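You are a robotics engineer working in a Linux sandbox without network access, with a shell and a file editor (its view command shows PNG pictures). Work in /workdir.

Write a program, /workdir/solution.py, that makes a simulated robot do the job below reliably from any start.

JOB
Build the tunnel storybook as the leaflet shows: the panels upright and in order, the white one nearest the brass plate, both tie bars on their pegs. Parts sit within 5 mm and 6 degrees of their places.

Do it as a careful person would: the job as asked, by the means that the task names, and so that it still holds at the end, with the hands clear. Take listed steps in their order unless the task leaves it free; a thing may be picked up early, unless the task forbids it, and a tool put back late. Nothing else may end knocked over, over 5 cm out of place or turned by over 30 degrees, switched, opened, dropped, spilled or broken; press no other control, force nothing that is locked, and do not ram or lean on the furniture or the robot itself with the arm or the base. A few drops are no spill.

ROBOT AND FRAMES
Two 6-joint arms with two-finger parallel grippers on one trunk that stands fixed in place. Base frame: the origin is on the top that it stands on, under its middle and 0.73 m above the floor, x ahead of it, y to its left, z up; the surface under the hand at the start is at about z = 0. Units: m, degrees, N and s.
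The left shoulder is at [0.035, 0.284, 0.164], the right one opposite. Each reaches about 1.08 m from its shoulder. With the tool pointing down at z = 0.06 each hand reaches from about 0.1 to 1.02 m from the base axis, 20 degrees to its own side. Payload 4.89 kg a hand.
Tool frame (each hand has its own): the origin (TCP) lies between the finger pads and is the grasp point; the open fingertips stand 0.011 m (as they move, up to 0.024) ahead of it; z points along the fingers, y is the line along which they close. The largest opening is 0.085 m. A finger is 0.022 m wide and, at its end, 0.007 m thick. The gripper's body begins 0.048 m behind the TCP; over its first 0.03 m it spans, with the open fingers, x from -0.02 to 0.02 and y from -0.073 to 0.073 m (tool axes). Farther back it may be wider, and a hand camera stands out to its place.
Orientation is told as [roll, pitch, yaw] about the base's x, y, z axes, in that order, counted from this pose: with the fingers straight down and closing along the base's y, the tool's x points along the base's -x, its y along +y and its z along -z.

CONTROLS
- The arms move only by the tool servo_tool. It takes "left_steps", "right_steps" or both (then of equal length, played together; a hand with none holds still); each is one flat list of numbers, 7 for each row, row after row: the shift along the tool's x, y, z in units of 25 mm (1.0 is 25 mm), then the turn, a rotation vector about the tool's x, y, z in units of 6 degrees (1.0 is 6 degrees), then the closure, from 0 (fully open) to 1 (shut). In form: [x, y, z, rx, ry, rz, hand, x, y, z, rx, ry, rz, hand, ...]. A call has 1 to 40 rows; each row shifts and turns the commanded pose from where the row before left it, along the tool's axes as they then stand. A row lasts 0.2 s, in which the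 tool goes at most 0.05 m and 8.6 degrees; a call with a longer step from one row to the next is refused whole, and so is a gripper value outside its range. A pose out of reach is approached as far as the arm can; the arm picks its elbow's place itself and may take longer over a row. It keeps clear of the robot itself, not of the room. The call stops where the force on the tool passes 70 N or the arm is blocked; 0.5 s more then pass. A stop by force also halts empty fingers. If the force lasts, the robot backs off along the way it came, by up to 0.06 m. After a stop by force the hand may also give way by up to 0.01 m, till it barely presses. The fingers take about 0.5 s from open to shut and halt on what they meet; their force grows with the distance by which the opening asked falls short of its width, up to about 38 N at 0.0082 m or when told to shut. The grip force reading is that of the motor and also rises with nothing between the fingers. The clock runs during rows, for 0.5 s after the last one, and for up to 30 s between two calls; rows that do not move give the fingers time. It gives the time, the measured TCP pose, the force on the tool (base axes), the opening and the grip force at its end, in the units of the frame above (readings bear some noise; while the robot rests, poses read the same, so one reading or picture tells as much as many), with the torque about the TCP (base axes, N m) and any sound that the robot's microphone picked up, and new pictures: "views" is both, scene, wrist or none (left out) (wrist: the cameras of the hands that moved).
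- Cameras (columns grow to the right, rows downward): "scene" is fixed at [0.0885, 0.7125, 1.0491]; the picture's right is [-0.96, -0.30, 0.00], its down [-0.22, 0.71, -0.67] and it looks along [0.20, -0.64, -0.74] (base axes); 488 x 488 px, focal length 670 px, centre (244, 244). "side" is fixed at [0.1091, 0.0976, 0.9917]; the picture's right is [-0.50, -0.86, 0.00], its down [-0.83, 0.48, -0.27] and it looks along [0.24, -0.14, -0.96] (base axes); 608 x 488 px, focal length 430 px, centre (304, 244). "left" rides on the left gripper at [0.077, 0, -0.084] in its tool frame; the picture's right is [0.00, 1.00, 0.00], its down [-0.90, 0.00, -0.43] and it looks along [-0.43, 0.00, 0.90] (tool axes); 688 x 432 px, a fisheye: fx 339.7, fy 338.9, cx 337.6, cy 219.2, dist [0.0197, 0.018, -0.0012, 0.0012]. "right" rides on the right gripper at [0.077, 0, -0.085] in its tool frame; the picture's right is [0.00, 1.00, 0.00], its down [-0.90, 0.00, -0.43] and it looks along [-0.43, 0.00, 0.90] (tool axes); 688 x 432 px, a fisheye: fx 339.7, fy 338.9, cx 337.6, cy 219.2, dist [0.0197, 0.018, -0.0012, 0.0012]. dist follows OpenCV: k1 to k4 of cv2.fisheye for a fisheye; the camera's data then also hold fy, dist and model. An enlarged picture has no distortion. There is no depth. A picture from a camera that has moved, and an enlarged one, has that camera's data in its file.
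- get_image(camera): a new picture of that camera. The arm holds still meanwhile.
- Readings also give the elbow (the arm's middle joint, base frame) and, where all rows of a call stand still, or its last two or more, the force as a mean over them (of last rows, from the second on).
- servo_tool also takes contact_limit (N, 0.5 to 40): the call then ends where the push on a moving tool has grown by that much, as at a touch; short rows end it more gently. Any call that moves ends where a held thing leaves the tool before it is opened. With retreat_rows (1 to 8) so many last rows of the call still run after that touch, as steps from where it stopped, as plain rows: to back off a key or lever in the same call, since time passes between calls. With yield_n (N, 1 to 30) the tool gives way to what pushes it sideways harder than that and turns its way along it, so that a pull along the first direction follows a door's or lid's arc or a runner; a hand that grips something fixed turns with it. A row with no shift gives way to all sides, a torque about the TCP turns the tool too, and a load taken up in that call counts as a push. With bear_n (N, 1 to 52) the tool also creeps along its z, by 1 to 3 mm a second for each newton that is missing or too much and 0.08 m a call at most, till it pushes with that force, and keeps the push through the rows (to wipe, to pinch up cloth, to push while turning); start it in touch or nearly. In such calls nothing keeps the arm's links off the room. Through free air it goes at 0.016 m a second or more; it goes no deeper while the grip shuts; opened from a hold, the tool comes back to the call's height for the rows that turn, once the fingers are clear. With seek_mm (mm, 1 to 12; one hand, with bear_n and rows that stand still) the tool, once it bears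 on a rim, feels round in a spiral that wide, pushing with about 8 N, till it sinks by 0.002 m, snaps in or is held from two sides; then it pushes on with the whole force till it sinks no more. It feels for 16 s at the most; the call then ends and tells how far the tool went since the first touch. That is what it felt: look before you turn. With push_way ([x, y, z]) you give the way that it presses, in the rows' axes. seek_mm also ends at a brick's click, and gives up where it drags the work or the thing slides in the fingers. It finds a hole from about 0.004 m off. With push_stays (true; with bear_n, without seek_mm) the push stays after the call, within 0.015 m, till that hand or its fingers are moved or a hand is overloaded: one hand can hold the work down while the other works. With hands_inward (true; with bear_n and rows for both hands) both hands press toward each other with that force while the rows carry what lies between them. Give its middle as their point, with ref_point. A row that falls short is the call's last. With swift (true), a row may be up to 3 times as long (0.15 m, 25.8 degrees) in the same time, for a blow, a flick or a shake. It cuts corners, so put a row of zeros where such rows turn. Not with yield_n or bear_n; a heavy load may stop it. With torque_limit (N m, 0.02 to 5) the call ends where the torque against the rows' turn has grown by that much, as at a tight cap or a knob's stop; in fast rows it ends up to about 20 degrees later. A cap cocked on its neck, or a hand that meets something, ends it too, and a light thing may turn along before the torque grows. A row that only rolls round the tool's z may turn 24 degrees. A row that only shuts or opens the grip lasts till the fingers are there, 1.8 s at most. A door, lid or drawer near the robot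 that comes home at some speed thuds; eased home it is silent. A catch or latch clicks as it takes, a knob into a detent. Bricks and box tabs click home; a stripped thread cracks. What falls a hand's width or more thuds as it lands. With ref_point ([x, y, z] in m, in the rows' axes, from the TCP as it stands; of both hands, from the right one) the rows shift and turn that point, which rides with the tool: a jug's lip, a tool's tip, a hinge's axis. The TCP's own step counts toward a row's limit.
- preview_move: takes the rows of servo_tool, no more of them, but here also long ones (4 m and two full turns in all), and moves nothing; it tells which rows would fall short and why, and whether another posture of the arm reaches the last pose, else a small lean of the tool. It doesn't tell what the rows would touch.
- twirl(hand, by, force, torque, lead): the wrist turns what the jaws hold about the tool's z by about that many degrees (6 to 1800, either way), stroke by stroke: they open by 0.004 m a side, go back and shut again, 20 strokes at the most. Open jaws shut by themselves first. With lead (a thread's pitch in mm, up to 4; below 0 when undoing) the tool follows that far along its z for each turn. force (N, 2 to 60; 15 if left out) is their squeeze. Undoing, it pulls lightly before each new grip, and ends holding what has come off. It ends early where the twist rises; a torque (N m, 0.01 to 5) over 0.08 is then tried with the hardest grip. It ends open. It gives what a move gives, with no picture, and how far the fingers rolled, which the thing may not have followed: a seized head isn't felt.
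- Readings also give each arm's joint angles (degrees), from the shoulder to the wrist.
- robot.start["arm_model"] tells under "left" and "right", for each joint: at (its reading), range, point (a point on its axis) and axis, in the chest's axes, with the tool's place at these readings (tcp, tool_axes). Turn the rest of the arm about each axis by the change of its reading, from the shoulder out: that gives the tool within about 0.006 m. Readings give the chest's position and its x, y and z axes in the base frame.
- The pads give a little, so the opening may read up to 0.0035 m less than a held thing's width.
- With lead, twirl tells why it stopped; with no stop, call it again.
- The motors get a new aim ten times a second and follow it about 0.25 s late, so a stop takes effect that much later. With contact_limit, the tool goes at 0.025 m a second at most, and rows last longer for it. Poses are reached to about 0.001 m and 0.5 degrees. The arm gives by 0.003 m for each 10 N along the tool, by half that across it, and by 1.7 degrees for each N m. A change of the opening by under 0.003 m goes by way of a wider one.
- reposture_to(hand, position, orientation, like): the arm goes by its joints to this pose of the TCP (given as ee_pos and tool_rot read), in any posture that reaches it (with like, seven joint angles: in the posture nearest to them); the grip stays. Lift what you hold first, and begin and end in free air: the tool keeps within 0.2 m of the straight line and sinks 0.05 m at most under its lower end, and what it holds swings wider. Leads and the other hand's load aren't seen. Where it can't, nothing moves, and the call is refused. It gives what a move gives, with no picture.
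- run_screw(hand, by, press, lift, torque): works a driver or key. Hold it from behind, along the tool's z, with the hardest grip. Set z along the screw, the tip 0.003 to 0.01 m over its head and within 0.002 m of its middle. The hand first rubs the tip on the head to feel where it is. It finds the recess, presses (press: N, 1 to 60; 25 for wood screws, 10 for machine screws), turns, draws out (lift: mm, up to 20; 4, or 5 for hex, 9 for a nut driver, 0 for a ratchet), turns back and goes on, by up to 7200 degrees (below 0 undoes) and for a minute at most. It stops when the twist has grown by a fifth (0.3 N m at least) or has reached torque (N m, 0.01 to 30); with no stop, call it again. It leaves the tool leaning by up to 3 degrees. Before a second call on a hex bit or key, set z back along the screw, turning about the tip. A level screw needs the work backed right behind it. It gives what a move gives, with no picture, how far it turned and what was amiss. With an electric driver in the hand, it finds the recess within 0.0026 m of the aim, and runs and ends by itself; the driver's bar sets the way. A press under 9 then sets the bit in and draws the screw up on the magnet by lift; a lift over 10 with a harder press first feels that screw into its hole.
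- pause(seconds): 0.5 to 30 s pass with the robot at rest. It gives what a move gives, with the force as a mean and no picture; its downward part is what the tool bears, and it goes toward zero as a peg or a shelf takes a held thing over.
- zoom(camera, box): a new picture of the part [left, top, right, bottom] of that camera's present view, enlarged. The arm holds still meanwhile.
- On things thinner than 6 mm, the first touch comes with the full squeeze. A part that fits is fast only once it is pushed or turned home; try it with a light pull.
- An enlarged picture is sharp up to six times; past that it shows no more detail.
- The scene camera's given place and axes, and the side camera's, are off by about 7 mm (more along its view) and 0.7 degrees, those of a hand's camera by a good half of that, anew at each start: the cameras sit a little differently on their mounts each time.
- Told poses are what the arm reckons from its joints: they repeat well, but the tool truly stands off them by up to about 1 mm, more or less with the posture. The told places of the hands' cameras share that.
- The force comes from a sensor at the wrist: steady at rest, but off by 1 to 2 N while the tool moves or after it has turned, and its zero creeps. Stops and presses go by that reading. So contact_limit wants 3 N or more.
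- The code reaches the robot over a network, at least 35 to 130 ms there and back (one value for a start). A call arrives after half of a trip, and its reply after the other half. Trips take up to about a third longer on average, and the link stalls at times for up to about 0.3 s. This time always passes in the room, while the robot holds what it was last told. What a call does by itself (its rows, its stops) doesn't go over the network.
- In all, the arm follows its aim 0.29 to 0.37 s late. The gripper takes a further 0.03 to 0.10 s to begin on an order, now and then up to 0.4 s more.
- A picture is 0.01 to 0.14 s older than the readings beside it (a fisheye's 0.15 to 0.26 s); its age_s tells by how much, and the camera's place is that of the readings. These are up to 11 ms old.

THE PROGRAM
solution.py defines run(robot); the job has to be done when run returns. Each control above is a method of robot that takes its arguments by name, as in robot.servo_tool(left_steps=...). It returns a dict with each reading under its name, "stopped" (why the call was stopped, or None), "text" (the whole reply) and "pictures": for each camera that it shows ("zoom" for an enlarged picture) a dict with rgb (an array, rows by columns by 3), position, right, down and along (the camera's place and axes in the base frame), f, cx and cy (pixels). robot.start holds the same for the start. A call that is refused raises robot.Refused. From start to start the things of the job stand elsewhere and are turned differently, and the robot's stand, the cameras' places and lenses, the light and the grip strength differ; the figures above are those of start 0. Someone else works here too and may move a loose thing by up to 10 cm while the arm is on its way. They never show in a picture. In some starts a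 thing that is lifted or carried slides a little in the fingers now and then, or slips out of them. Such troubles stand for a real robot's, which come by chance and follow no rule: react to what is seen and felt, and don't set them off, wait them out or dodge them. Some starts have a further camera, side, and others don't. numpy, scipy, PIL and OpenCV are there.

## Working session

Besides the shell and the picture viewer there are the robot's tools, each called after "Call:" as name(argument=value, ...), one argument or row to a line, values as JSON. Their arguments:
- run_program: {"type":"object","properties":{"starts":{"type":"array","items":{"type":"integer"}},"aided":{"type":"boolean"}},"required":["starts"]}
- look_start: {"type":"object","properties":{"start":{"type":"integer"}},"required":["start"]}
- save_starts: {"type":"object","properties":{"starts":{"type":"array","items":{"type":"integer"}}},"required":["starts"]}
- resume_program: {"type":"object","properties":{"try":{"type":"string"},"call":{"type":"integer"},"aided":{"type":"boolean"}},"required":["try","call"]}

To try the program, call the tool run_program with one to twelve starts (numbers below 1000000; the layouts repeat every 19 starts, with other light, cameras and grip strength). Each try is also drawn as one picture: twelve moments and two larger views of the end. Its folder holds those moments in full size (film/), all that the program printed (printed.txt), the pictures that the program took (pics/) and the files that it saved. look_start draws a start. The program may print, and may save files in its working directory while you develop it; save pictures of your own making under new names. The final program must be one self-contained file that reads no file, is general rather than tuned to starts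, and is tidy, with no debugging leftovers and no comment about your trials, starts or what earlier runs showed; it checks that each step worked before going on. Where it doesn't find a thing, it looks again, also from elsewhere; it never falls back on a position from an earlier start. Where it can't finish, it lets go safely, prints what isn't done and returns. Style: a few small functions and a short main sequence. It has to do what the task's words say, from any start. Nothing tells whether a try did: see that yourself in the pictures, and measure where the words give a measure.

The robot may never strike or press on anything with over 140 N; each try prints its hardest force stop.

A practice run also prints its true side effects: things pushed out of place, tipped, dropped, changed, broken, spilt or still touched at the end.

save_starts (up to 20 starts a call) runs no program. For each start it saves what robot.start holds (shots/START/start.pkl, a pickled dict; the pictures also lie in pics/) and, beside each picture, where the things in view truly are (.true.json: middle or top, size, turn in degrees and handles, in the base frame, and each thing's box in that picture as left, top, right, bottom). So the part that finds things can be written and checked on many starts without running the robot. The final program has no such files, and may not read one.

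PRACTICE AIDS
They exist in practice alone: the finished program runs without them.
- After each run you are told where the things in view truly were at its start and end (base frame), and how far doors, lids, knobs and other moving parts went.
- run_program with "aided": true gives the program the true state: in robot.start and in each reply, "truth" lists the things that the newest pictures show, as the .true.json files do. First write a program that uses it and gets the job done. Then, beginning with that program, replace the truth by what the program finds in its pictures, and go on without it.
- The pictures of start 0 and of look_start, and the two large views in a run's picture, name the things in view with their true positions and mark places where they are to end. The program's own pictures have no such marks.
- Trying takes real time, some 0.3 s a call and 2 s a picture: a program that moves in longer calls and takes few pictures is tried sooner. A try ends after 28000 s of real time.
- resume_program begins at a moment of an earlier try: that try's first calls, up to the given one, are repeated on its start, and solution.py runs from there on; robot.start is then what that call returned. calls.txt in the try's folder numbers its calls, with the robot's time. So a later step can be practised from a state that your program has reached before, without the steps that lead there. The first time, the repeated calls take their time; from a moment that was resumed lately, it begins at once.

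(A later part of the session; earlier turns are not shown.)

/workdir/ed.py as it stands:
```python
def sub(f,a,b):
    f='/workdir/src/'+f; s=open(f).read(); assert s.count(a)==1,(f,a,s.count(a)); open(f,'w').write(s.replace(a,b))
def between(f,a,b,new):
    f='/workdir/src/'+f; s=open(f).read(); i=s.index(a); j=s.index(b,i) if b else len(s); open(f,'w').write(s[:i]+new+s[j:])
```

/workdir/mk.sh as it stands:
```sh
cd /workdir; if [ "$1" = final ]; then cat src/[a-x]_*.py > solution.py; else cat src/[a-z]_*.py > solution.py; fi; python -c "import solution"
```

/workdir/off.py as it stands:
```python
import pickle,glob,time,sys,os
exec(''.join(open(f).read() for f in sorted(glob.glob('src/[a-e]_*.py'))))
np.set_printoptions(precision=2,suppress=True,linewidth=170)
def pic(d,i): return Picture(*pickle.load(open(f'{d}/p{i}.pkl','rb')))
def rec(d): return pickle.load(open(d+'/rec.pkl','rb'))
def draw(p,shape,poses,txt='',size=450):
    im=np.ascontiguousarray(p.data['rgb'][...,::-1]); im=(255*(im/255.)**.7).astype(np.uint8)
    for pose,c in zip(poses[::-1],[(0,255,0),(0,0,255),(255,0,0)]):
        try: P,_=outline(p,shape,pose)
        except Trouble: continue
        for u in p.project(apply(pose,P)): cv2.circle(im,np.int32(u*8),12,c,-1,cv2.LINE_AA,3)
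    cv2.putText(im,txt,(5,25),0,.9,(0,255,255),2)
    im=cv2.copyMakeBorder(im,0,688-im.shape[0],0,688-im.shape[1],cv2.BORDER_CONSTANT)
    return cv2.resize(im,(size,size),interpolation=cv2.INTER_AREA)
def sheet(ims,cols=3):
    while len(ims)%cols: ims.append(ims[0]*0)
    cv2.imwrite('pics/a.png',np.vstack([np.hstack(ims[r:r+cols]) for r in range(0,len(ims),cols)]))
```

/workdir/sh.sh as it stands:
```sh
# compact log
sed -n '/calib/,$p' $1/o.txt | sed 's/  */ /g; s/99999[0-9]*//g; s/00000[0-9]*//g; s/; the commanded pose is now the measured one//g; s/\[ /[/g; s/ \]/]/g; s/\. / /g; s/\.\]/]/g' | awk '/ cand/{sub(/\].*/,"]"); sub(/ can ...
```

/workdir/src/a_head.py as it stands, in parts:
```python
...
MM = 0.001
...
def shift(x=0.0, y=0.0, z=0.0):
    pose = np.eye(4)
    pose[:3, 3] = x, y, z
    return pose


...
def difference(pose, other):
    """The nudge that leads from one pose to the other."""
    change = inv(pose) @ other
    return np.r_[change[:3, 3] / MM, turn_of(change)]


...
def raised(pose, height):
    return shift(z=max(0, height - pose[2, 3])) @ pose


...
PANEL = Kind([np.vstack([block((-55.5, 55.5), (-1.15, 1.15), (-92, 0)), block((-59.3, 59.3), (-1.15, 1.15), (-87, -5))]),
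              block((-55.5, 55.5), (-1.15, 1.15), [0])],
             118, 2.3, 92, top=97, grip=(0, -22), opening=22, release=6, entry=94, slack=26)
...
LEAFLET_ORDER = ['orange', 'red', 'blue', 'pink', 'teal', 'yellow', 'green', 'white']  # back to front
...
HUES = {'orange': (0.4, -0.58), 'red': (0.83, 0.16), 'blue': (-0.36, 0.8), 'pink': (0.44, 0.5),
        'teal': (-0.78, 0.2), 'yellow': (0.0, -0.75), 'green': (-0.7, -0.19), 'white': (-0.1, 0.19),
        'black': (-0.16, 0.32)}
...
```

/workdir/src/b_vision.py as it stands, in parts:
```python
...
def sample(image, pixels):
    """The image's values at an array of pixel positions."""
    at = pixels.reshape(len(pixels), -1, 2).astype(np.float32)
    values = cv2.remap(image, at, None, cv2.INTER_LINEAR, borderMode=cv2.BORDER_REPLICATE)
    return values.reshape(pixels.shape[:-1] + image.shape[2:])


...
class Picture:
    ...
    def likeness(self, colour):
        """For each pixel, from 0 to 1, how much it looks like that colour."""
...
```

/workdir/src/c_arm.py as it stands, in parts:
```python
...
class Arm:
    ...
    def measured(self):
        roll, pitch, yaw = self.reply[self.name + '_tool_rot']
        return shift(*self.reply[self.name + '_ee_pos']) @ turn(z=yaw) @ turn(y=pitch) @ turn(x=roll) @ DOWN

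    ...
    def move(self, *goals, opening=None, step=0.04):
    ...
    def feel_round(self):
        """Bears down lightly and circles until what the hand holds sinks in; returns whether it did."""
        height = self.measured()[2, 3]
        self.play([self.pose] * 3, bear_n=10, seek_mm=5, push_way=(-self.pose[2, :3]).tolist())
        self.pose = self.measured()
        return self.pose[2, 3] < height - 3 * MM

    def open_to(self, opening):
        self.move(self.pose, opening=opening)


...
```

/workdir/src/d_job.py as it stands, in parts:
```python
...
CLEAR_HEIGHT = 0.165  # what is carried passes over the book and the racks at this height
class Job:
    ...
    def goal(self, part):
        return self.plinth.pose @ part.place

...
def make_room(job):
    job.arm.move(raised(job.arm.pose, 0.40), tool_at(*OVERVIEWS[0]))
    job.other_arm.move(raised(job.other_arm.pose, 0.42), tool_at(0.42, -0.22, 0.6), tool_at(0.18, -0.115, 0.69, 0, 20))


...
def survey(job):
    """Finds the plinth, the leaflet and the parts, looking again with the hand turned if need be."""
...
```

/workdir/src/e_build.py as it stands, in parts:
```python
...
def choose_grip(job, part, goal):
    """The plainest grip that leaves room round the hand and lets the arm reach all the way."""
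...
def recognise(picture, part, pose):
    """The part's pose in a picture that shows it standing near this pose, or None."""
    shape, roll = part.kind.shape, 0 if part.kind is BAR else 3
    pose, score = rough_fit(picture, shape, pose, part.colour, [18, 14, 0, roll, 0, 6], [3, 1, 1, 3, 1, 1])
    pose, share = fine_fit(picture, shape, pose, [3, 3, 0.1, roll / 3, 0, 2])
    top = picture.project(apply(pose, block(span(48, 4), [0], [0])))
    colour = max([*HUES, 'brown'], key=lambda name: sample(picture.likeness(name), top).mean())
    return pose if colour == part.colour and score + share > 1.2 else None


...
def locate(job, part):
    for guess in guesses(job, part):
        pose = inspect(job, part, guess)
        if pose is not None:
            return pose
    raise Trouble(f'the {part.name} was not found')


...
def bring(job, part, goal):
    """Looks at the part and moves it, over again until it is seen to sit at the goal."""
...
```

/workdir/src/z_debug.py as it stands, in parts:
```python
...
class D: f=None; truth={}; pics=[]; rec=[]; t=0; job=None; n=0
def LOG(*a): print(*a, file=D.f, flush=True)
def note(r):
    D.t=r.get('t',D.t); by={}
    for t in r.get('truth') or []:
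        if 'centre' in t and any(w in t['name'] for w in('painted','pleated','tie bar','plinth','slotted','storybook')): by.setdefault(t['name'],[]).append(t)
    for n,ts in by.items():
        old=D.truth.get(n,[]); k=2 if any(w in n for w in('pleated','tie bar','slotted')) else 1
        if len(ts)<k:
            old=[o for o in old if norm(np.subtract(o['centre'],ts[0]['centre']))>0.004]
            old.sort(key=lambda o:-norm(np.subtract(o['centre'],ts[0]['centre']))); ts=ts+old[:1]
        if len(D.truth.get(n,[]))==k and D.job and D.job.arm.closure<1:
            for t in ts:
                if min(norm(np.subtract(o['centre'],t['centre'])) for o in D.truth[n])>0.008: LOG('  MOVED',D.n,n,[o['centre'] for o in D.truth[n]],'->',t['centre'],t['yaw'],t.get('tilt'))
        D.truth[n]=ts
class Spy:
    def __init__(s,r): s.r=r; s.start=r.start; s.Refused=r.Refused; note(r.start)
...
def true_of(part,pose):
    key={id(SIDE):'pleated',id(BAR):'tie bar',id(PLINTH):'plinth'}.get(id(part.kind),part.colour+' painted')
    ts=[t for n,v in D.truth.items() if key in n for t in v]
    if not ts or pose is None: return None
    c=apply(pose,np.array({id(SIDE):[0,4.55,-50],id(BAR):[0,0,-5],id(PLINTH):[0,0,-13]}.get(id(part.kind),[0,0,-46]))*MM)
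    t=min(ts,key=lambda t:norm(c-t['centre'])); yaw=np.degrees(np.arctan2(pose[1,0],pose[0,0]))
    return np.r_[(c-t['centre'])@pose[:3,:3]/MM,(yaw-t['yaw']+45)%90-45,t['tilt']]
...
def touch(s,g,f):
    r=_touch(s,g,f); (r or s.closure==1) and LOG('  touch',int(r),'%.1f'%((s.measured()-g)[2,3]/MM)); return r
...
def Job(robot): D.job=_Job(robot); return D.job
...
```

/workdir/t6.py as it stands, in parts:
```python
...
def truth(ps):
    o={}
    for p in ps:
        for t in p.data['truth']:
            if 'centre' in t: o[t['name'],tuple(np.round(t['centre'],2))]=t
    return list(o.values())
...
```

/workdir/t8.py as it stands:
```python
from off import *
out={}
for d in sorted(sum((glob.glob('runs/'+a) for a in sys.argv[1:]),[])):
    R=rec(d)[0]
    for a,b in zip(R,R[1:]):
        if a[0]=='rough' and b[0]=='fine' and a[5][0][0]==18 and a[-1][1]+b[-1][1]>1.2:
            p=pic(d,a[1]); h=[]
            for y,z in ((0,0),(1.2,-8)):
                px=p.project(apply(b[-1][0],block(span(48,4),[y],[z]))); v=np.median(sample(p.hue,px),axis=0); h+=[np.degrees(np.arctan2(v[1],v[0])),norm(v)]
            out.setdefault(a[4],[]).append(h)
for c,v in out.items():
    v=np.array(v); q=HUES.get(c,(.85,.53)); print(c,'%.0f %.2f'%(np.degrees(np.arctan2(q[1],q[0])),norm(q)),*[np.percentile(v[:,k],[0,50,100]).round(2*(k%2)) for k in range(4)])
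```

Call:
run_program(
  starts=[9,12,13,14,15,16,18,21],
  aided=true,
)

```text
start 9: the program ran to its end; ended at 520 s after 285 calls; force stops 0; side effects: none; picture: runs/017_start9/film.png
truly, at the start (base frame, m): black pleated side middle [0.412, 0.134, 0.069], turned 168.0 degrees; black pleated side middle [0.359, -0.31, 0.069], turned 172.0 degrees; white painted panel middle [0.265, -0.297, 0.051], turned -98.0 degrees; green painted panel middle [0.231, 0.173, 0.051], turned -102.0 degrees; yellow painted panel middle [0.176, -0.284, 0.051], turned -98.0 degrees; teal painted panel middle [0.363, 0.144, 0.051], turned -102.0 degrees; pink painted panel middle [0.31, -0.303, 0.051], turned -98.0 degrees; blue painted panel middle [0.275, 0.163, 0.051], turned -102.0 degrees; red painted panel middle [0.221, -0.29, 0.051], turned -98.0 degrees; orange painted panel middle [0.319, 0.154, 0.051], turned -102.0 degrees; dark tie bar middle [0.147, -0.146, 0.005], turned 5.0 degrees; dark tie bar middle [0.479, -0.09, 0.005], turned 70.0 degrees; storybook leaflet middle [0.624, -0.062, 0.133], turned -90.0 degrees; brown front cover middle [0.49, 0.442, 0.014], turned -90.0 degrees; orange page flap middle [0.405, 0.42, 0.012], turned to -0.0 degrees (shut 180.0, open 0.0); binding leaflet middle [0.624, 0.713, 0.133], turned -90.0 degrees
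truly, at the end (base frame, m): black pleated side middle [0.34, -0.121, 0.076], turned 90.0 degrees; black pleated side middle [0.34, -0.004, 0.076], turned -90.0 degrees; white painted panel middle [0.281, -0.063, 0.078], turned -90.0 degrees; green painted panel middle [0.298, -0.063, 0.078], turned -90.0 degrees; yellow painted panel middle [0.315, -0.063, 0.078], turned -90.0 degrees; teal painted panel middle [0.332, -0.063, 0.078], turned -90.0 degrees; pink painted panel middle [0.349, -0.063, 0.078], turned -90.0 degrees; blue painted panel middle [0.366, -0.063, 0.078], turned -90.0 degrees; red painted panel middle [0.383, -0.062, 0.078], turned -90.0 degrees; orange painted panel middle [0.4, -0.062, 0.078], turned -90.0 degrees; dark tie bar middle [0.275, -0.062, 0.131], turned 90.0 degrees; dark tie bar middle [0.404, -0.062, 0.131], turned 90.0 degrees; dark wooden plinth middle [0.341, -0.062, 0.019], turned -90.0 degrees; slotted rack middle [0.328, 0.152, 0.01], turned -102.0 degrees; slotted rack middle [0.277, -0.298, 0.01], turned -98.0 degrees; storybook leaflet middle [0.624, -0.062, 0.133], turned -90.0 degrees
truly, parts that move: orange page flap turns from 180 (shut) to 0 (open) degrees: -0 at the start, -0 to -0 on the way, -0 at the end; purple page flap turns from 180 (shut) to 0 (open) degrees: -0 at the start, -0 to -0 on the way, -0 at the end
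front tie bar: stopped in row 10 (left hand): the held thing left the tool; the commanded pose is now the measured one
The storybook is built.

start 12: the program ran to its end; ended at 444 s after 253 calls; force stops 0; side effects: none; picture: runs/017_start12/film.png
truly, at the start (base frame, m): black pleated side middle [0.385, 0.191, 0.069], turned 176.0 degrees; black pleated side middle [0.448, -0.27, 0.069], turned -153.0 degrees; white painted panel middle [0.364, -0.314, 0.051], turned -63.0 degrees; green painted panel middle [0.201, 0.205, 0.051], turned -94.0 degrees; yellow painted panel middle [0.284, -0.355, 0.051], turned -63.0 degrees; teal painted panel middle [0.336, 0.194, 0.051], turned -94.0 degrees; pink painted panel middle [0.404, -0.293, 0.051], turned -63.0 degrees; blue painted panel middle [0.246, 0.201, 0.051], turned -94.0 degrees; red painted panel middle [0.324, -0.334, 0.051], turned -63.0 degrees; orange painted panel middle [0.291, 0.198, 0.051], turned -94.0 degrees; dark tie bar middle [0.172, -0.094, 0.005], turned -98.0 degrees; dark tie bar middle [0.483, -0.068, 0.005], turned -76.0 degrees; brown front cover middle [0.49, 0.442, 0.014], turned -90.0 degrees; storybook leaflet middle [0.624, -0.062, 0.133], turned -90.0 degrees; orange page flap middle [0.405, 0.42, 0.012], turned to -0.0 degrees (shut 180.0, open 0.0); orange fold-up page middle [0.35, 0.442, 0.012], turned -90.0 degrees
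truly, at the end (base frame, m): black pleated side middle [0.341, -0.005, 0.076], turned -90.0 degrees; black pleated side middle [0.341, -0.122, 0.076], turned 90.0 degrees; white painted panel middle [0.281, -0.063, 0.078], turned -90.0 degrees; green painted panel middle [0.299, -0.063, 0.078], turned -90.0 degrees; yellow painted panel middle [0.316, -0.063, 0.078], turned -90.0 degrees; teal painted panel middle [0.333, -0.063, 0.078], turned -90.0 degrees; pink painted panel middle [0.35, -0.063, 0.078], turned -90.0 degrees; blue painted panel middle [0.366, -0.063, 0.078], turned -90.0 degrees; red painted panel middle [0.383, -0.063, 0.078], turned -90.0 degrees; orange painted panel middle [0.4, -0.063, 0.078], turned -90.0 degrees; dark tie bar middle [0.276, -0.063, 0.131], turned -90.0 degrees; dark tie bar middle [0.405, -0.064, 0.131], turned -90.0 degrees; dark wooden plinth middle [0.341, -0.063, 0.019], turned -90.0 degrees; slotted rack middle [0.376, -0.307, 0.01], turned -63.0 degrees; storybook leaflet middle [0.624, -0.062, 0.133], turned -90.0 degrees; slotted rack middle [0.304, 0.197, 0.01], turned -94.0 degrees
truly, parts that move: orange page flap turns from 180 (shut) to 0 (open) degrees: -0 at the start, -0 to -0 on the way, -0 at the end; purple page flap turns from 180 (shut) to 0 (open) degrees: -0 at the start, -0 to -0 on the way, -0 at the end
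The storybook is built.

start 13: the program ran to its end; ended at 578 s after 302 calls; force stops 0; side effects: none; picture: runs/017_start13/film.png
truly, at the start (base frame, m): black pleated side middle [0.395, 0.168, 0.069], turned -161.0 degrees; black pleated side middle [0.513, -0.323, 0.069], turned 178.0 degrees; white painted panel middle [0.418, -0.32, 0.051], turned -92.0 degrees; green painted panel middle [0.221, 0.107, 0.051], turned -71.0 degrees; yellow painted panel middle [0.328, -0.317, 0.051], turned -92.0 degrees; teal painted panel middle [0.348, 0.152, 0.051], turned -71.0 degrees; pink painted panel middle [0.463, -0.322, 0.051], turned -92.0 degrees; blue painted panel middle [0.263, 0.122, 0.051], turned -71.0 degrees; red painted panel middle [0.373, -0.319, 0.051], turned -92.0 degrees; orange painted panel middle [0.306, 0.137, 0.051], turned -71.0 degrees; dark tie bar middle [0.137, -0.147, 0.005], turned -113.0 degrees; dark tie bar middle [0.533, -0.093, 0.005], turned -95.0 degrees; storybook leaflet middle [0.669, -0.139, 0.133], turned -88.0 degrees; brown front cover middle [0.54, 0.393, 0.014], turned -90.0 degrees; orange page flap middle [0.455, 0.37, 0.012], turned to -0.0 degrees (shut 180.0, open 0.0); slotted rack middle [0.426, -0.32, 0.01], turned -92.0 degrees
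truly, at the end (base frame, m): black pleated side middle [0.391, -0.054, 0.076], turned -90.0 degrees; black pleated side middle [0.391, -0.171, 0.076], turned 90.0 degrees; white painted panel middle [0.332, -0.112, 0.078], turned -90.0 degrees; green painted panel middle [0.349, -0.113, 0.078], turned -90.0 degrees; yellow painted panel middle [0.366, -0.112, 0.078], turned -90.0 degrees; teal painted panel middle [0.383, -0.113, 0.078], turned -90.0 degrees; pink painted panel middle [0.4, -0.113, 0.078], turned -90.0 degrees; blue painted panel middle [0.416, -0.113, 0.078], turned -90.0 degrees; red painted panel middle [0.434, -0.113, 0.078], turned -90.0 degrees; orange painted panel middle [0.45, -0.113, 0.078], turned -90.0 degrees; dark tie bar middle [0.326, -0.113, 0.131], turned -90.0 degrees; dark tie bar middle [0.456, -0.113, 0.131], turned -90.0 degrees; dark wooden plinth middle [0.391, -0.113, 0.019], turned -90.0 degrees; slotted rack middle [0.436, -0.321, 0.01], turned -92.0 degrees; storybook leaflet middle [0.669, -0.139, 0.133], turned -88.0 degrees; slotted rack middle [0.322, 0.143, 0.01], turned -71.0 degrees
truly, parts that move: orange page flap turns from 180 (shut) to 0 (open) degrees: -0 at the start, -0 to -0 on the way, -0 at the end; purple page flap turns from 180 (shut) to 0 (open) degrees: -0 at the start, -0 to -0 on the way, -0 at the end
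The storybook is built.

start 14: the program ran to its end; ended at 477 s after 260 calls; force stops 0; side effects: none; picture: runs/017_start14/film.png
truly, at the start (base frame, m): black pleated side middle [0.467, 0.091, 0.069], turned 170.0 degrees; black pleated side middle [0.488, -0.335, 0.069], turned -170.0 degrees; white painted panel middle [0.395, -0.351, 0.051], turned -80.0 degrees; green painted panel middle [0.285, 0.124, 0.051], turned -100.0 degrees; yellow painted panel middle [0.306, -0.366, 0.051], turned -80.0 degrees; teal painted panel middle [0.418, 0.1, 0.051], turned -100.0 degrees; pink painted panel middle [0.439, -0.343, 0.051], turned -80.0 degrees; blue painted panel middle [0.329, 0.116, 0.051], turned -100.0 degrees; red painted panel middle [0.351, -0.358, 0.051], turned -80.0 degrees; orange painted panel middle [0.373, 0.108, 0.051], turned -100.0 degrees; dark tie bar middle [0.228, -0.022, 0.005], turned -87.0 degrees; dark tie bar middle [0.522, -0.129, 0.005], turned -87.0 degrees; slotted rack middle [0.381, 0.106, 0.01], turned -100.0 degrees; orange page flap middle [0.455, 0.37, 0.012], turned to -0.0 degrees (shut 180.0, open 0.0); brown front cover middle [0.54, 0.393, 0.014], turned -90.0 degrees; storybook leaflet middle [0.654, -0.12, 0.133], turned -89.0 degrees
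truly, at the end (base frame, m): black pleated side middle [0.39, -0.171, 0.076], turned 90.0 degrees; black pleated side middle [0.39, -0.055, 0.076], turned -90.0 degrees; white painted panel middle [0.331, -0.113, 0.078], turned -90.0 degrees; green painted panel middle [0.348, -0.113, 0.078], turned -90.0 degrees; yellow painted panel middle [0.365, -0.113, 0.078], turned -90.0 degrees; teal painted panel middle [0.382, -0.113, 0.078], turned -90.0 degrees; pink painted panel middle [0.399, -0.113, 0.078], turned -90.0 degrees; blue painted panel middle [0.416, -0.113, 0.078], turned -90.0 degrees; red painted panel middle [0.433, -0.113, 0.078], turned -90.0 degrees; orange painted panel middle [0.45, -0.113, 0.078], turned -90.0 degrees; dark tie bar middle [0.454, -0.113, 0.131], turned -90.0 degrees; dark tie bar middle [0.325, -0.113, 0.131], turned -90.0 degrees; dark wooden plinth middle [0.391, -0.113, 0.019], turned -90.0 degrees; slotted rack middle [0.386, 0.106, 0.01], turned -100.0 degrees; storybook leaflet middle [0.654, -0.12, 0.133], turned -89.0 degrees; slotted rack middle [0.405, -0.349, 0.01], turned -80.0 degrees
truly, parts that move: orange page flap turns from 180 (shut) to 0 (open) degrees: -0 at the start, -0 to -0 on the way, -0 at the end; purple page flap turns from 180 (shut) to 0 (open) degrees: -0 at the start, -0 to -0 on the way, -0 at the end
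The storybook is built.

start 15: the program ran to its end; ended at 450 s after 255 calls; force stops 0; side effects: none; picture: runs/017_start15/film.png
truly, at the start (base frame, m): black pleated side middle [0.457, 0.197, 0.069], turned -180.0 degrees; black pleated side middle [0.411, -0.296, 0.069], turned 174.0 degrees; white painted panel middle [0.317, -0.287, 0.051], turned -96.0 degrees; green painted panel middle [0.273, 0.196, 0.051], turned -90.0 degrees; yellow painted panel middle [0.227, -0.278, 0.051], turned -96.0 degrees; teal painted panel middle [0.408, 0.196, 0.051], turned -90.0 degrees; pink painted panel middle [0.362, -0.291, 0.051], turned -96.0 degrees; blue painted panel middle [0.318, 0.196, 0.051], turned -90.0 degrees; red painted panel middle [0.272, -0.283, 0.051], turned -96.0 degrees; orange painted panel middle [0.363, 0.196, 0.051], turned -90.0 degrees; dark tie bar middle [0.095, 0.051, 0.005], turned 71.0 degrees; dark tie bar middle [0.474, -0.087, 0.005], turned -96.0 degrees; storybook leaflet middle [0.607, -0.095, 0.133], turned -89.0 degrees; brown front cover middle [0.49, 0.442, 0.014], turned -90.0 degrees; orange page flap middle [0.405, 0.42, 0.012], turned to -0.0 degrees (shut 180.0, open 0.0); orange fold-up page middle [0.35, 0.442, 0.012], turned -90.0 degrees
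truly, at the end (base frame, m): black pleated side middle [0.341, -0.004, 0.076], turned -90.0 degrees; black pleated side middle [0.341, -0.121, 0.076], turned 90.0 degrees; white painted panel middle [0.281, -0.063, 0.078], turned -90.0 degrees; green painted panel middle [0.298, -0.063, 0.078], turned -90.0 degrees; yellow painted panel middle [0.316, -0.062, 0.078], turned -90.0 degrees; teal painted panel middle [0.333, -0.063, 0.078], turned -90.0 degrees; pink painted panel middle [0.35, -0.063, 0.078], turned -90.0 degrees; blue painted panel middle [0.367, -0.063, 0.078], turned -90.0 degrees; red painted panel middle [0.383, -0.063, 0.078], turned -90.0 degrees; orange painted panel middle [0.4, -0.063, 0.078], turned -90.0 degrees; dark tie bar middle [0.276, -0.064, 0.131], turned 90.0 degrees; dark tie bar middle [0.406, -0.063, 0.131], turned -90.0 degrees; dark wooden plinth middle [0.341, -0.063, 0.019], turned -90.0 degrees; slotted rack middle [0.335, -0.288, 0.01], turned -95.0 degrees; storybook leaflet middle [0.607, -0.095, 0.133], turned -89.0 degrees; slotted rack middle [0.377, 0.196, 0.01], turned -89.0 degrees
truly, parts that move: orange page flap turns from 180 (shut) to 0 (open) degrees: -0 at the start, -0 to -0 on the way, -0 at the end; purple page flap turns from 180 (shut) to 0 (open) degrees: -0 at the start, -0 to -0 on the way, -0 at the end
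The storybook is built.

start 16: the program ran to its end; ended at 447 s after 253 calls; force stops 0; side effects: none; picture: runs/017_start16/film.png
truly, at the start (base frame, m): black pleated side middle [0.431, 0.191, 0.069], turned -164.0 degrees; black pleated side middle [0.433, -0.35, 0.069], turned 166.0 degrees; white painted panel middle [0.342, -0.326, 0.051], turned -104.0 degrees; green painted panel middle [0.253, 0.141, 0.051], turned -74.0 degrees; yellow painted panel middle [0.254, -0.304, 0.051], turned -104.0 degrees; teal painted panel middle [0.383, 0.178, 0.051], turned -74.0 degrees; pink painted panel middle [0.385, -0.337, 0.051], turned -104.0 degrees; blue painted panel middle [0.297, 0.154, 0.051], turned -74.0 degrees; red painted panel middle [0.298, -0.315, 0.051], turned -104.0 degrees; orange painted panel middle [0.34, 0.166, 0.051], turned -74.0 degrees; dark tie bar middle [0.191, -0.019, 0.005], turned -124.0 degrees; dark tie bar middle [0.145, -0.186, 0.005], turned 175.0 degrees; storybook leaflet middle [0.605, -0.14, 0.133], turned -93.0 degrees; slotted rack middle [0.349, -0.328, 0.01], turned -104.0 degrees; dark wooden plinth middle [0.34, -0.062, 0.019], turned -90.0 degrees; brown front cover middle [0.49, 0.442, 0.014], turned -90.0 degrees
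truly, at the end (base frame, m): black pleated side middle [0.341, -0.005, 0.076], turned -90.0 degrees; black pleated side middle [0.341, -0.121, 0.076], turned 90.0 degrees; white painted panel middle [0.282, -0.063, 0.078], turned -90.0 degrees; green painted panel middle [0.299, -0.063, 0.078], turned -90.0 degrees; yellow painted panel middle [0.316, -0.063, 0.078], turned -90.0 degrees; teal painted panel middle [0.333, -0.063, 0.078], turned -90.0 degrees; pink painted panel middle [0.35, -0.063, 0.078], turned -90.0 degrees; blue painted panel middle [0.367, -0.063, 0.078], turned -90.0 degrees; red painted panel middle [0.383, -0.063, 0.078], turned -90.0 degrees; orange painted panel middle [0.4, -0.063, 0.078], turned -90.0 degrees; dark tie bar middle [0.405, -0.063, 0.131], turned -90.0 degrees; dark tie bar middle [0.275, -0.062, 0.131], turned 90.0 degrees; dark wooden plinth middle [0.341, -0.063, 0.019], turned -90.0 degrees; storybook leaflet middle [0.605, -0.14, 0.133], turned -93.0 degrees; slotted rack middle [0.355, -0.33, 0.01], turned -104.0 degrees; slotted rack middle [0.352, 0.169, 0.01], turned -74.0 degrees
truly, parts that move: purple page flap turns from 180 (shut) to 0 (open) degrees: -0 at the start, -0 to -0 on the way, -0 at the end; orange page flap turns from 180 (shut) to 0 (open) degrees: -0 at the start, -0 to -0 on the way, -0 at the end
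The storybook is built.

start 18: the program ran to its end; ended at 426 s after 237 calls; force stops 0; side effects: none; picture: runs/017_start18/film.png
truly, at the start (base frame, m): black pleated side middle [0.401, 0.079, 0.069], turned -178.0 degrees; black pleated side middle [0.473, -0.36, 0.069], turned 171.0 degrees; white painted panel middle [0.379, -0.345, 0.051], turned -99.0 degrees; green painted panel middle [0.216, 0.074, 0.051], turned -88.0 degrees; yellow painted panel middle [0.29, -0.331, 0.051], turned -99.0 degrees; teal painted panel middle [0.351, 0.078, 0.051], turned -88.0 degrees; pink painted panel middle [0.424, -0.352, 0.051], turned -99.0 degrees; blue painted panel middle [0.261, 0.075, 0.051], turned -88.0 degrees; red painted panel middle [0.335, -0.338, 0.051], turned -99.0 degrees; orange painted panel middle [0.306, 0.076, 0.051], turned -88.0 degrees; dark tie bar middle [0.114, -0.102, 0.005], turned 61.0 degrees; dark tie bar middle [0.516, -0.12, 0.005], turned -89.0 degrees; slotted rack middle [0.387, -0.346, 0.01], turned -99.0 degrees; storybook leaflet middle [0.657, -0.034, 0.133], turned -86.0 degrees; dark wooden plinth middle [0.39, -0.112, 0.019], turned -90.0 degrees; slotted rack middle [0.314, 0.076, 0.01], turned -88.0 degrees
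truly, at the end (base frame, m): black pleated side middle [0.391, -0.054, 0.076], turned -90.0 degrees; black pleated side middle [0.391, -0.171, 0.076], turned 90.0 degrees; white painted panel middle [0.381, -0.345, 0.051], turned -99.0 degrees; green painted panel middle [0.22, 0.074, 0.051], turned -88.0 degrees; yellow painted panel middle [0.292, -0.331, 0.051], turned -99.0 degrees; teal painted panel middle [0.307, 0.076, 0.021], turned -88.0 degrees; pink painted panel middle [0.4, -0.112, 0.078], turned -90.0 degrees; blue painted panel middle [0.417, -0.112, 0.078], turned -90.0 degrees; red painted panel middle [0.434, -0.113, 0.078], turned -90.0 degrees; orange painted panel middle [0.45, -0.113, 0.078], turned -90.0 degrees; dark tie bar middle [0.114, -0.102, 0.005], turned 61.0 degrees; dark tie bar middle [0.128, 0.067, 0.005], turned -90.0 degrees; slotted rack middle [0.318, 0.077, 0.01], turned -88.0 degrees; dark wooden plinth middle [0.39, -0.112, 0.019], turned -90.0 degrees; purple page flap middle [0.315, 0.37, 0.012], turned to -0.0 degrees (shut 180.0, open 0.0); purple fold-up page middle [0.26, 0.392, 0.012], turned -90.0 degrees
truly, parts that move: orange page flap turns from 180 (shut) to 0 (open) degrees: -0 at the start, -0 to -0 on the way, -0 at the end; purple page flap turns from 180 (shut) to 0 (open) degrees: -0 at the start, -0 to -0 on the way, -0 at the end
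teal panel: stopped in row 9 (left hand): the held thing left the tool; the commanded pose is now the measured one
Stopped: the teal panel was not found
Not in place: teal panel, yellow panel, green panel, white panel, back tie bar, front tie bar

start 21: the program ran to its end; ended at 442 s after 253 calls; force stops 0; side effects: none; picture: runs/017_start21/film.png
truly, at the start (base frame, m): black pleated side middle [0.33, 0.04, 0.069], turned 177.0 degrees; black pleated side middle [0.403, -0.389, 0.069], turned -163.0 degrees; white painted panel middle [0.312, -0.416, 0.051], turned -73.0 degrees; green painted panel middle [0.146, 0.05, 0.051], turned -93.0 degrees; yellow painted panel middle [0.226, -0.442, 0.051], turned -73.0 degrees; teal painted panel middle [0.281, 0.042, 0.051], turned -93.0 degrees; pink painted panel middle [0.355, -0.404, 0.051], turned -73.0 degrees; blue painted panel middle [0.191, 0.047, 0.051], turned -93.0 degrees; red painted panel middle [0.269, -0.429, 0.051], turned -73.0 degrees; orange painted panel middle [0.236, 0.045, 0.051], turned -93.0 degrees; dark tie bar middle [0.096, -0.151, 0.005], turned -2.0 degrees; dark tie bar middle [0.419, -0.152, 0.005], turned -72.0 degrees; storybook leaflet middle [0.572, -0.192, 0.133], turned -92.0 degrees; slotted rack middle [0.32, -0.414, 0.01], turned -73.0 degrees; brown front cover middle [0.44, 0.343, 0.014], turned -90.0 degrees; dark wooden plinth middle [0.29, -0.162, 0.019], turned -90.0 degrees
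truly, at the end (base frame, m): black pleated side middle [0.291, -0.104, 0.076], turned -90.0 degrees; black pleated side middle [0.291, -0.221, 0.076], turned 90.0 degrees; white painted panel middle [0.232, -0.163, 0.078], turned -90.0 degrees; green painted panel middle [0.249, -0.163, 0.078], turned -90.0 degrees; yellow painted panel middle [0.266, -0.163, 0.078], turned -90.0 degrees; teal painted panel middle [0.283, -0.163, 0.078], turned -90.0 degrees; pink painted panel middle [0.3, -0.162, 0.078], turned -90.0 degrees; blue painted panel middle [0.316, -0.162, 0.078], turned -90.0 degrees; red painted panel middle [0.334, -0.162, 0.078], turned -90.0 degrees; orange painted panel middle [0.351, -0.163, 0.078], turned -90.0 degrees; dark tie bar middle [0.226, -0.162, 0.131], turned 90.0 degrees; dark tie bar middle [0.356, -0.163, 0.131], turned -90.0 degrees; dark wooden plinth middle [0.291, -0.162, 0.019], turned -90.0 degrees; slotted rack middle [0.253, 0.043, 0.01], turned -93.0 degrees; slotted rack middle [0.329, -0.412, 0.01], turned -73.0 degrees; storybook leaflet middle [0.572, -0.192, 0.133], turned -92.0 degrees
truly, parts that move: orange page flap turns from 180 (shut) to 0 (open) degrees: -0 at the start, -0 to -0 on the way, -0 at the end; purple page flap turns from 180 (shut) to 0 (open) degrees: -0 at the start, -0 to -0 on the way, -0 at the end
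The storybook is built.
```

```bash
cd /workdir && cat > ev.sh <<'E'
for d in runs/$1*; do echo "== $d $(grep -h VERD $d/o.txt | cut -c1-20) seek $(grep -c SEEK $d/o.txt) $(grep END $d/o.txt)"; sh sh.sh $d | grep "MOVED\|STOP\|SOUND\| ! \|None\|rror$2" | cut -c1-${3:-600}; done
E
sh ev.sh 017 '\|SEEK' 800
```

```text
== runs/017_start12 VERDICT OK 1.4 [] seek 0 END calls 253 t 444.4 real 702 cpu 57
== runs/017_start13 VERDICT OK 1.1 [] seek 1 END calls 302 t 577.6 real 862 cpu 115
# 52 left side | r0.74 f0.86 seen 55 [-0.8 -1.2 -0.2 0.5 3] | grip [-0 -0 1] | SLID 59 [1.6 -0.4 -0.1 -0.4 -3] w 14.0 z 0.117 | r0.64 f0.76 held 63 [0.3 0.1 0] err [-1.4 0.1 0.1 0.4 0] | touch 1 29.8 | SEEK : [-0.0001, 0.0011, -0.0199] |c | SLID 67 [0.7 0.3 -0.2 -0 -0] w 14.0 z 0.124 | touch 1 9.7 | r0.67 f0.85 seen 72 [-1.5 0 0.5 -0.1 1] |
# 90 orange panel | r0.55 f0.76 r0.53 f0.78 seen 96 None | orange panel [-7.3 0.6 0 2 0]; red panel [1.1 -1.9 0 -1 0]; blue panel [-2.2 -0.3 0 -1 0]; pink panel [2 2 0 2 0]; teal panel [-2.5 -1.3 0 -1 0]; yellow panel [-0.9 -1.1 0 -1 0]; green panel [-1.3 -0.6 0 -1 0]; white panel [-1.9 -1.1 0 -1 0]; back tie bar [0.9 0.5 0 0 0]; front tie bar [-0.5 -1.3 0 -1 0]; r0.52 f0.71 r0.53 f0.78 seen 118 None | orange panel [-0.9 0.4 0 2 0]; red panel [7.1 -1.6 0 -1 0]; blue panel [-2.9 -2.1 0 2 0]; pink panel [2 0.1 0 -1 0]; teal panel [-2.5 -1.3 0 -1 0]; yellow panel [3 -0.8 0 -1 0]; green panel [-3.8 -1.9 0 -1 0]; white panel [-2 0.9 0 -1 0]; back tie bar [1.9 -1.2 0 0 0]; front tie bar [1.3 -0.5 0 -1 0]; r0.55 f0.74 r0.51 f0.94 seen 140 [-1.1 -1.1 -0 0.5 0] | grip [0 0 -1] | held 146 [0 0 0] er
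== runs/017_start14 VERDICT OK 2.0 [] seek 1 END calls 260 t 476.9 real 682 cpu 58
# 70 right side | r0.81 f0.83 seen 73 [0.2 0.3 -0.2 -0.1 3] | grip [0 0 -1] | r0.71 f0.85 held 81 [-0.2 -0.1 0] err [0.2 -0.4 0.8 0 0] | SLID 82 [0.5 0.2 -6.1 -0 -0] w 14.1 z 0.166 | touch 1 15.2 | SEEK : [-0.0016, 0.0015, -0.0006] |c | r0.68 f0.79 held 88 [0.6 -6.5 0] err [-0.4 0.3 -1.5 -0.4 0] | touch 1 8.4 | r0.50 f0.83 seen 95 [-0.2 0 0.3 0.2 1] |
== runs/017_start15 VERDICT OK 1.1 [] seek 1 END calls 255 t 449.8 real 643 cpu 58
# 52 left side | r0.71 f0.86 seen 55 [-0.6 -0.7 -0.2 0.5 3] | grip [-0 -0 1] | SLID 60 [0.2 0 -1.2 -0.5 -3] w 13.8 z 0.277 | SLID 61 [0.8 0.9 -1 0.2 -0] w 13.8 z 0.277 | r0.70 f0.81 held 63 [0.1 -0.5 0] err [-1.2 -0.4 0.8 -0.3 0] | touch 1 30.0 | SEEK : [-0.0006, 0.0012, -0.02] |che | touch 1 9.8 | r0.69 f0.84 seen 72 [-1.2 0.6 -0 0.3 0] |
== runs/017_start16 VERDICT OK 1.4 [] seek 0 END calls 253 t 447.1 real 649 cpu 58
== runs/017_start18 VERDICT BAD 363.7 [( seek 0 END calls 237 t 425.6 real 675 cpu 93
# 152 teal panel | r0.80 f0.85 seen 155 [0.5 -1.5 -0 -0.4 0] | grip [-0 -0 1] | STOP 160 stopped in row 9 (left hand): the held thing left the tool | SLID 160 [-0.4 51.1 -163.7 0.2 -90] w 0.0 z 0.234 | ! 160 pick stopped in row 9 (left hand): the held thing left the tool | r0.37 f0.39 r0.36 f0.40 seen 167 None | teal panel [-24 -23 30 -2 90]; yellow panel [5.3 -1.2 0 0 0]; green panel [-6.1 -1.7 0 1 0]; white panel [1.1 -0.8 0 0 0]; back tie bar [0 0 0 -1 0]; front tie bar [1 -0 0 0 0]; r0.34 f0.36 r0.37 f0.39 seen 189 None | r0.17 f0.22 r0.18 f0.24 seen 195 None | r0.13 f0.18 r0.13 f0.23 seen 201 None | teal panel [19.9 -21.1 30 1 90]; yellow panel [5.3 -1.2 0 0 0]; green panel [2 -2 0 -2 0]; white panel [5.1 -0.2 0 0 0]; back tie bar [0 0 0 -1 0]; front tie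 bar [1 -2 0 0 0]; r0.15 f0.36 
== runs/017_start21 VERDICT OK 1.1 [] seek 0 END calls 253 t 442.2 real 654 cpu 58
== runs/017_start9 VERDICT BAD 2.0 [('f seek 0 END calls 285 t 520.0 real 762 cpu 62
# 234 front tie bar | r0.72 f0.97 seen 237 [-0.2 0.7 0.1 0.3 0] | grip [0 0 -1] | STOP 243 stopped in row 10 (left hand): the held thing left the tool | SOUND 243 heard: thud | SLID 243 [103.8 -139.9 -69.4 27.6 -0] w 0.0 z 0.221 | ! 243 put stopped in row 10 (left hand): the held thing left the tool | r0.01 f0.02 r0.01 f0.02 seen 250 None | front tie bar [-0.5 0.8 0 -1 180]; r0.78 f0.97 seen 269 [0.9 0.9 0.1 -0.3 180] | grip [0 8 -1] | SLID 273 [-0.4 -0.3 0.5 0.3 -180] w 14.0 z 0.027 | r0.64 f0.96 held 277 [-0.6 1.1 -0] err [-0.1 -0.1 0.7 -0.1 180] | touch 1 10.1 | r0.79 f0.71 seen 284 [1.4 0.6 0.5 0 180] |VERDICT BAD 2.0 [('front tie bar', array([0., -1., 0., 0., 180]))] |
```

```bash
cd /workdir && python - <<'E'
from off import *
ims=[draw(pic('runs/017_start'+a,i),None,[],a+':'+str(i)) for a,i in (('13',93),('9',237),('9',269),('18',164),('18',189),('18',237))]
sheet(ims)
E
python t8.py 017_start13 | sed 's/  */ /g'
```

```text
brown 32 1.00 [ 1. 25. 80.] [0.11 0.15 0.17] [20. 42. 78.] [0.09 0.15 0.17]
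black 117 0.36 [114. 119. 123.] [0.3 0.36 0.38] [114. 118. 122.] [0.29 0.36 0.38]
orange -55 0.70 [-71. -39. -28.] [0.33 0.38 0.58] [-58. -36. -28.] [0.34 0.39 0.71]
red 11 0.85 [16. 18. 20.] [0.8 0.81 0.83] [4. 5. 6.] [0.7 0.73 0.76]
blue 114 0.88 [119. 120. 120.] [0.89 0.91 0.94] [118. 120. 121.] [0.73 0.76 0.79]
pink 49 0.67 [50. 51. 51.] [0.67 0.69 0.7 ] [44. 46. 47.] [0.6 0.62 0.64]
teal 166 0.81 [165. 165. 165.] [0.99 0.99 1. ] [167. 168. 169.] [0.78 0.84 0.89]
yellow -90 0.75 [-98. -96. -95.] [0.62 0.63 0.63] [-94. -94. -94.] [0.76 0.79 0.82]
green -165 0.73 [-172. -169. -167.] [0.7 0.72 0.73] [-159. -153. -146.] [0.51 0.57 0.63]
white 118 0.21 [124. 127. 131.] [0.25 0.25 0.26] [132. 137. 143.] [0.16 0.17 0.19]
```

View /workdir/pics/a.png

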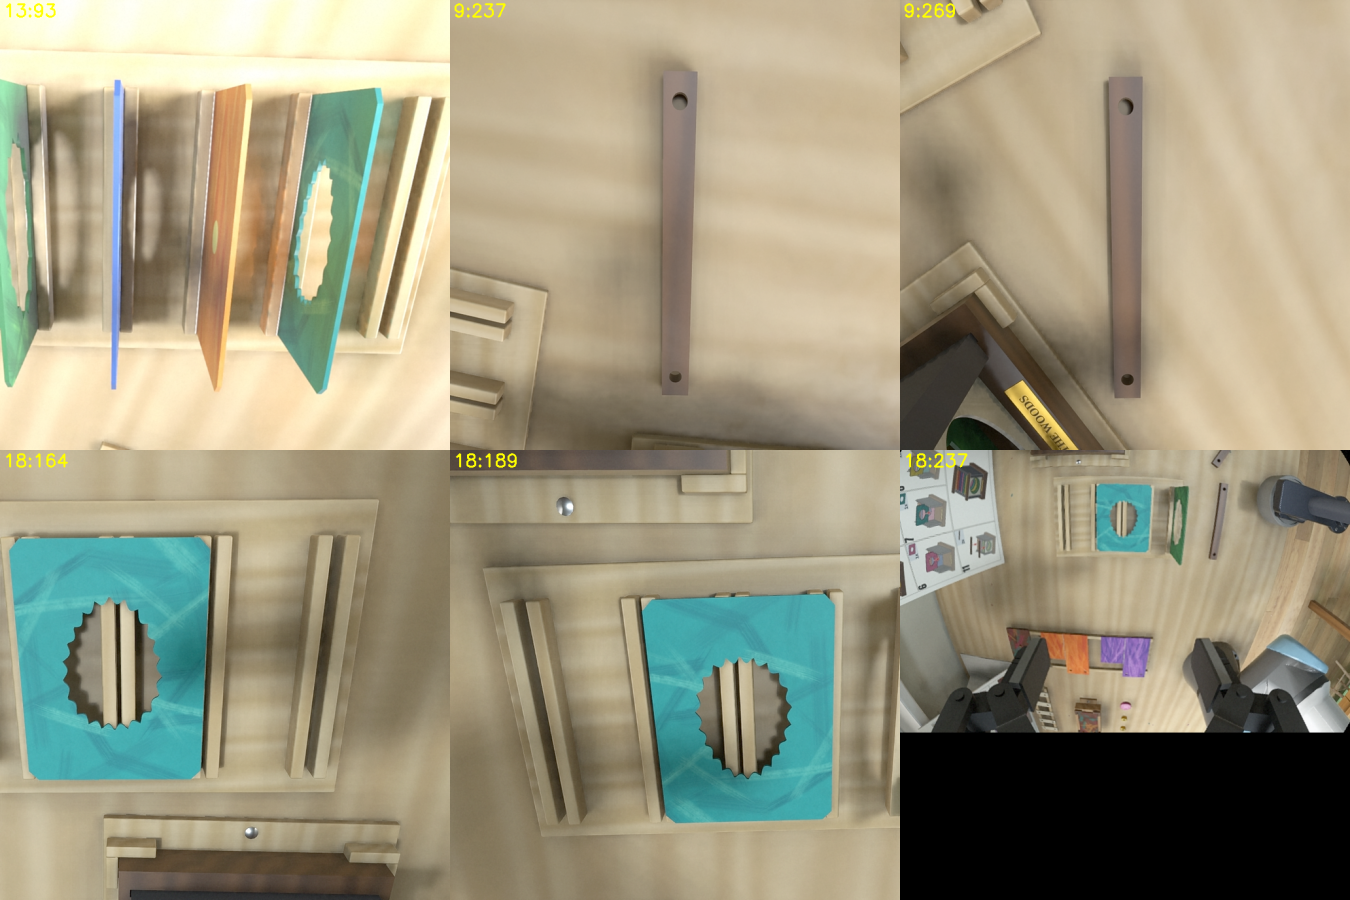

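```bash
cd /workdir && cat > e1.py <<'E'
from ed import *
sub('e_build.py',"colour = max([*HUES, 'brown'], key=lambda name: sample(picture.likeness(name), top).mean())","colours = LEAFLET_ORDER if part.kind is PANEL else [part.colour]\n    colour = max(colours, key=lambda name: sample(picture.likeness(name), top).mean())")
sub('z_debug.py',"        D.truth[n]=ts\n","""        if 'slotted' in n and D.job and len(D.truth.get(n,[]))==2:
            for t in ts:
                dd=min((np.subtract(t['centre'],o['centre']) for o in D.truth[n]),key=norm)
                if norm(dd)>0.0012: LOG('  RACK',D.n,dd[:2]/MM)
        D.truth[n]=ts
""")
E
python e1.py; cp src/y_test.py y_keep.txt; cat > src/y_test.py <<'E'
def run(robot):
    job=Job(robot); make_room(job); survey(job)
    for part in job.parts[:5]:
        bring(job,part,job.goal(part)); part.built=True
E
sh mk.sh
```

```text
(no output)
```

Call:
run_program(
  starts=[12],
  aided=true,
)

```text
start 12: the program ran to its end; ended at 222 s after 120 calls; force stops 0; side effects: none; picture: runs/018_start12/film.png
truly, at the start (base frame, m): black pleated side middle [0.385, 0.191, 0.069], turned 176.0 degrees; black pleated side middle [0.448, -0.27, 0.069], turned -153.0 degrees; white painted panel middle [0.364, -0.314, 0.051], turned -63.0 degrees; green painted panel middle [0.201, 0.205, 0.051], turned -94.0 degrees; yellow painted panel middle [0.284, -0.355, 0.051], turned -63.0 degrees; teal painted panel middle [0.336, 0.194, 0.051], turned -94.0 degrees; pink painted panel middle [0.404, -0.293, 0.051], turned -63.0 degrees; blue painted panel middle [0.246, 0.201, 0.051], turned -94.0 degrees; red painted panel middle [0.324, -0.334, 0.051], turned -63.0 degrees; orange painted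 panel middle [0.291, 0.198, 0.051], turned -94.0 degrees; dark tie bar middle [0.172, -0.094, 0.005], turned -98.0 degrees; dark tie bar middle [0.483, -0.068, 0.005], turned -76.0 degrees; brown front cover middle [0.49, 0.442, 0.014], turned -90.0 degrees; storybook leaflet middle [0.624, -0.062, 0.133], turned -90.0 degrees; orange page flap middle [0.405, 0.42, 0.012], turned to -0.0 degrees (shut 180.0, open 0.0); orange fold-up page middle [0.35, 0.442, 0.012], turned -90.0 degrees
truly, at the end (base frame, m): black pleated side middle [0.34, -0.004, 0.076], turned -90.0 degrees; black pleated side middle [0.34, -0.121, 0.076], turned 90.0 degrees; white painted panel middle [0.365, -0.313, 0.051], turned -63.0 degrees; green painted panel middle [0.204, 0.205, 0.051], turned -95.0 degrees; yellow painted panel middle [0.285, -0.354, 0.051], turned -63.0 degrees; teal painted panel middle [0.339, 0.194, 0.051], turned -95.0 degrees; pink painted panel middle [0.405, -0.292, 0.051], turned -63.0 degrees; blue painted panel middle [0.365, -0.063, 0.078], turned -90.0 degrees; red painted panel middle [0.384, -0.062, 0.078], turned -90.0 degrees; orange painted panel middle [0.4, -0.063, 0.078], turned -90.0 degrees; dark tie bar middle [0.172, -0.094, 0.005], turned -98.0 degrees; dark tie bar middle [0.483, -0.068, 0.005], turned -76.0 degrees; dark wooden plinth middle [0.34, -0.063, 0.019], turned -90.0 degrees; storybook leaflet middle [0.624, -0.062, 0.133], turned -90.0 degrees; slotted rack middle [0.372, -0.309, 0.01], turned -63.0 degrees; slotted rack middle [0.302, 0.197, 0.01], turned -95.0 degrees
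truly, parts that move: orange page flap turns from 180 (shut) to 0 (open) degrees: -0 at the start, -0 to -0 on the way, -0 at the end; purple page flap turns from 180 (shut) to 0 (open) degrees: -0 at the start, -0 to -0 on the way, -0 at the end
```

```bash
cd /workdir && sh sh.sh runs/018_start12 | tail -6 | cut -c1-500; sed -n 38,43p runs/018_start12/calls.txt
```

```text
# 34 left side | r0.68 f0.74 seen 37 [-1.2 -0.8 -0.2 -0.4 3] | grip [-0 -0 1] | SLID 41 [1.4 0.3 0.2 0.6 -3] w 14.0 z 0.117 | SLID 44 [1.2 0.3 -0.8 -0.2 -0] w 14.0 z 0.277 | r0.71 f0.78 held 45 [0.6 0.6 0] err [-0.6 -0.3 1.4 0.2 0] | touch 1 30.4 | SEEK : [-0.0004, 0.0016, -0.02] |che | touch 1 10.4 | r0.60 f0.80 seen 54 [0 0.6 0.2 0.1 1] |
# 54 right side | r0.74 f0.82 seen 57 [-0.8 -0.1 -0.1 0.4 3] | grip [-0 -0 1] | SLID 62 [0.5 0.3 -1.2 0.5 -3] w 14.0 z 0.277 | r0.72 f0.86 held 65 [0.5 0 0] err [0.6 0.3 1.2 0 0] | touch 1 10.7 | r0.58 f0.86 seen 72 [-0.2 -0.7 0.2 0 1] |
# 72 orange panel | r0.73 f0.94 seen 75 [-1 -1.4 -0 -0.6 0] | grip [-0 -0 1] | held 81 [0 0 0] err [-0.5 -0.1 -0.1 -0.3 0] | touch 1 12.0 | r0.75 f0.97 seen 88 [-0.5 -0.8 0.2 -0.3 0] |
# 88 red panel | r0.72 f0.91 seen 91 [-1.4 -0.9 -0 0.2 0] | grip [-0 -0 1] | RACK 95 [1 1] | SLID 96 [1.4 0 -4.3 -0.1 -1] w 2.0 z 0.259 | SLID 97 [0.7 0.4 -10.4 0.1 -1] w 2.0 z 0.259 | held 97 [0 0 0] err [-0.7 -0.4 10.4 -0.1 1] | touch 1 20.5 | r0.64 f0.99 seen 104 [-1.6 -0.7 0.2 0.2 0] |
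# 104 blue panel | r0.80 f0.95 seen 107 [-0.5 -0.8 -0 0.3 0] | grip [-0 -0 1] | RACK 112 [2 0] | held 113 [0 0 0] err [-0.8 -0 0.8 0 0] | touch 1 10.4 | r0.72 f0.95 seen 120 [-0.2 -1.2 0.2 0.1 0] |
END calls 120 t 221.7 real 301 cpu 49 |
38 77.7 s preview_move
39 79.4 s servo_tool
40 82.0 s servo_tool
41 83.5 s servo_tool
42 86.2 s servo_tool
43 89.8 s servo_tool
```

```bash
cd /workdir && cat > src/y_test.py <<'E'
def run(robot):
    job=Job(robot); make_room(job); survey(job); arm=job.arm
    def rack(p): return np.array(min((t['centre'] for t in D.truth['slotted rack']),key=lambda c:norm(p[:3,3]-c)))
    for part in job.parts[2:6]:
      for step in (0.025,0.01,0.005):
        part.pose=locate(job,part); grip=choose_grip(job,part,job.goal(part)); tool=part.pose@grip
        arm.move(raised(tool,CLEAR_HEIGHT),opening=22); arm.touch(tool,6); r0=rack(tool); m0=arm.measured()
        arm.open_to(0); r1=rack(tool); m1=arm.measured(); e1=true_of(part,part.pose)
        arm.move(shift(z=.008)@tool,shift(z=.08)@tool,step=step); r2=rack(tool); m2=arm.measured(); e2=true_of(part,shift(z=.08)@part.pose)
        LOG(part.name,step,'rack',(r1-r0)[:2]/MM,(r2-r1)[:2]/MM,'tool',*[difference(a@tool@inv(grip),m@inv(grip))[[1,3]] for a,m in ((shift(),m0),(shift(),m1),(shift(z=.08),m2))],'true %.1f %.1f'%(-e1[1],-e2[1]))
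        arm.touch(shift(z=-.003)@tool,4); LOG('   back %.1f'%((arm.measured()-tool)[2,3]/MM))
        if (arm.measured()-tool)[2,3]>.01: arm.feel_round()
        arm.open_to(8); arm.move(raised(arm.pose,.19))
E
sh mk.sh
```

```text
(no output)
```

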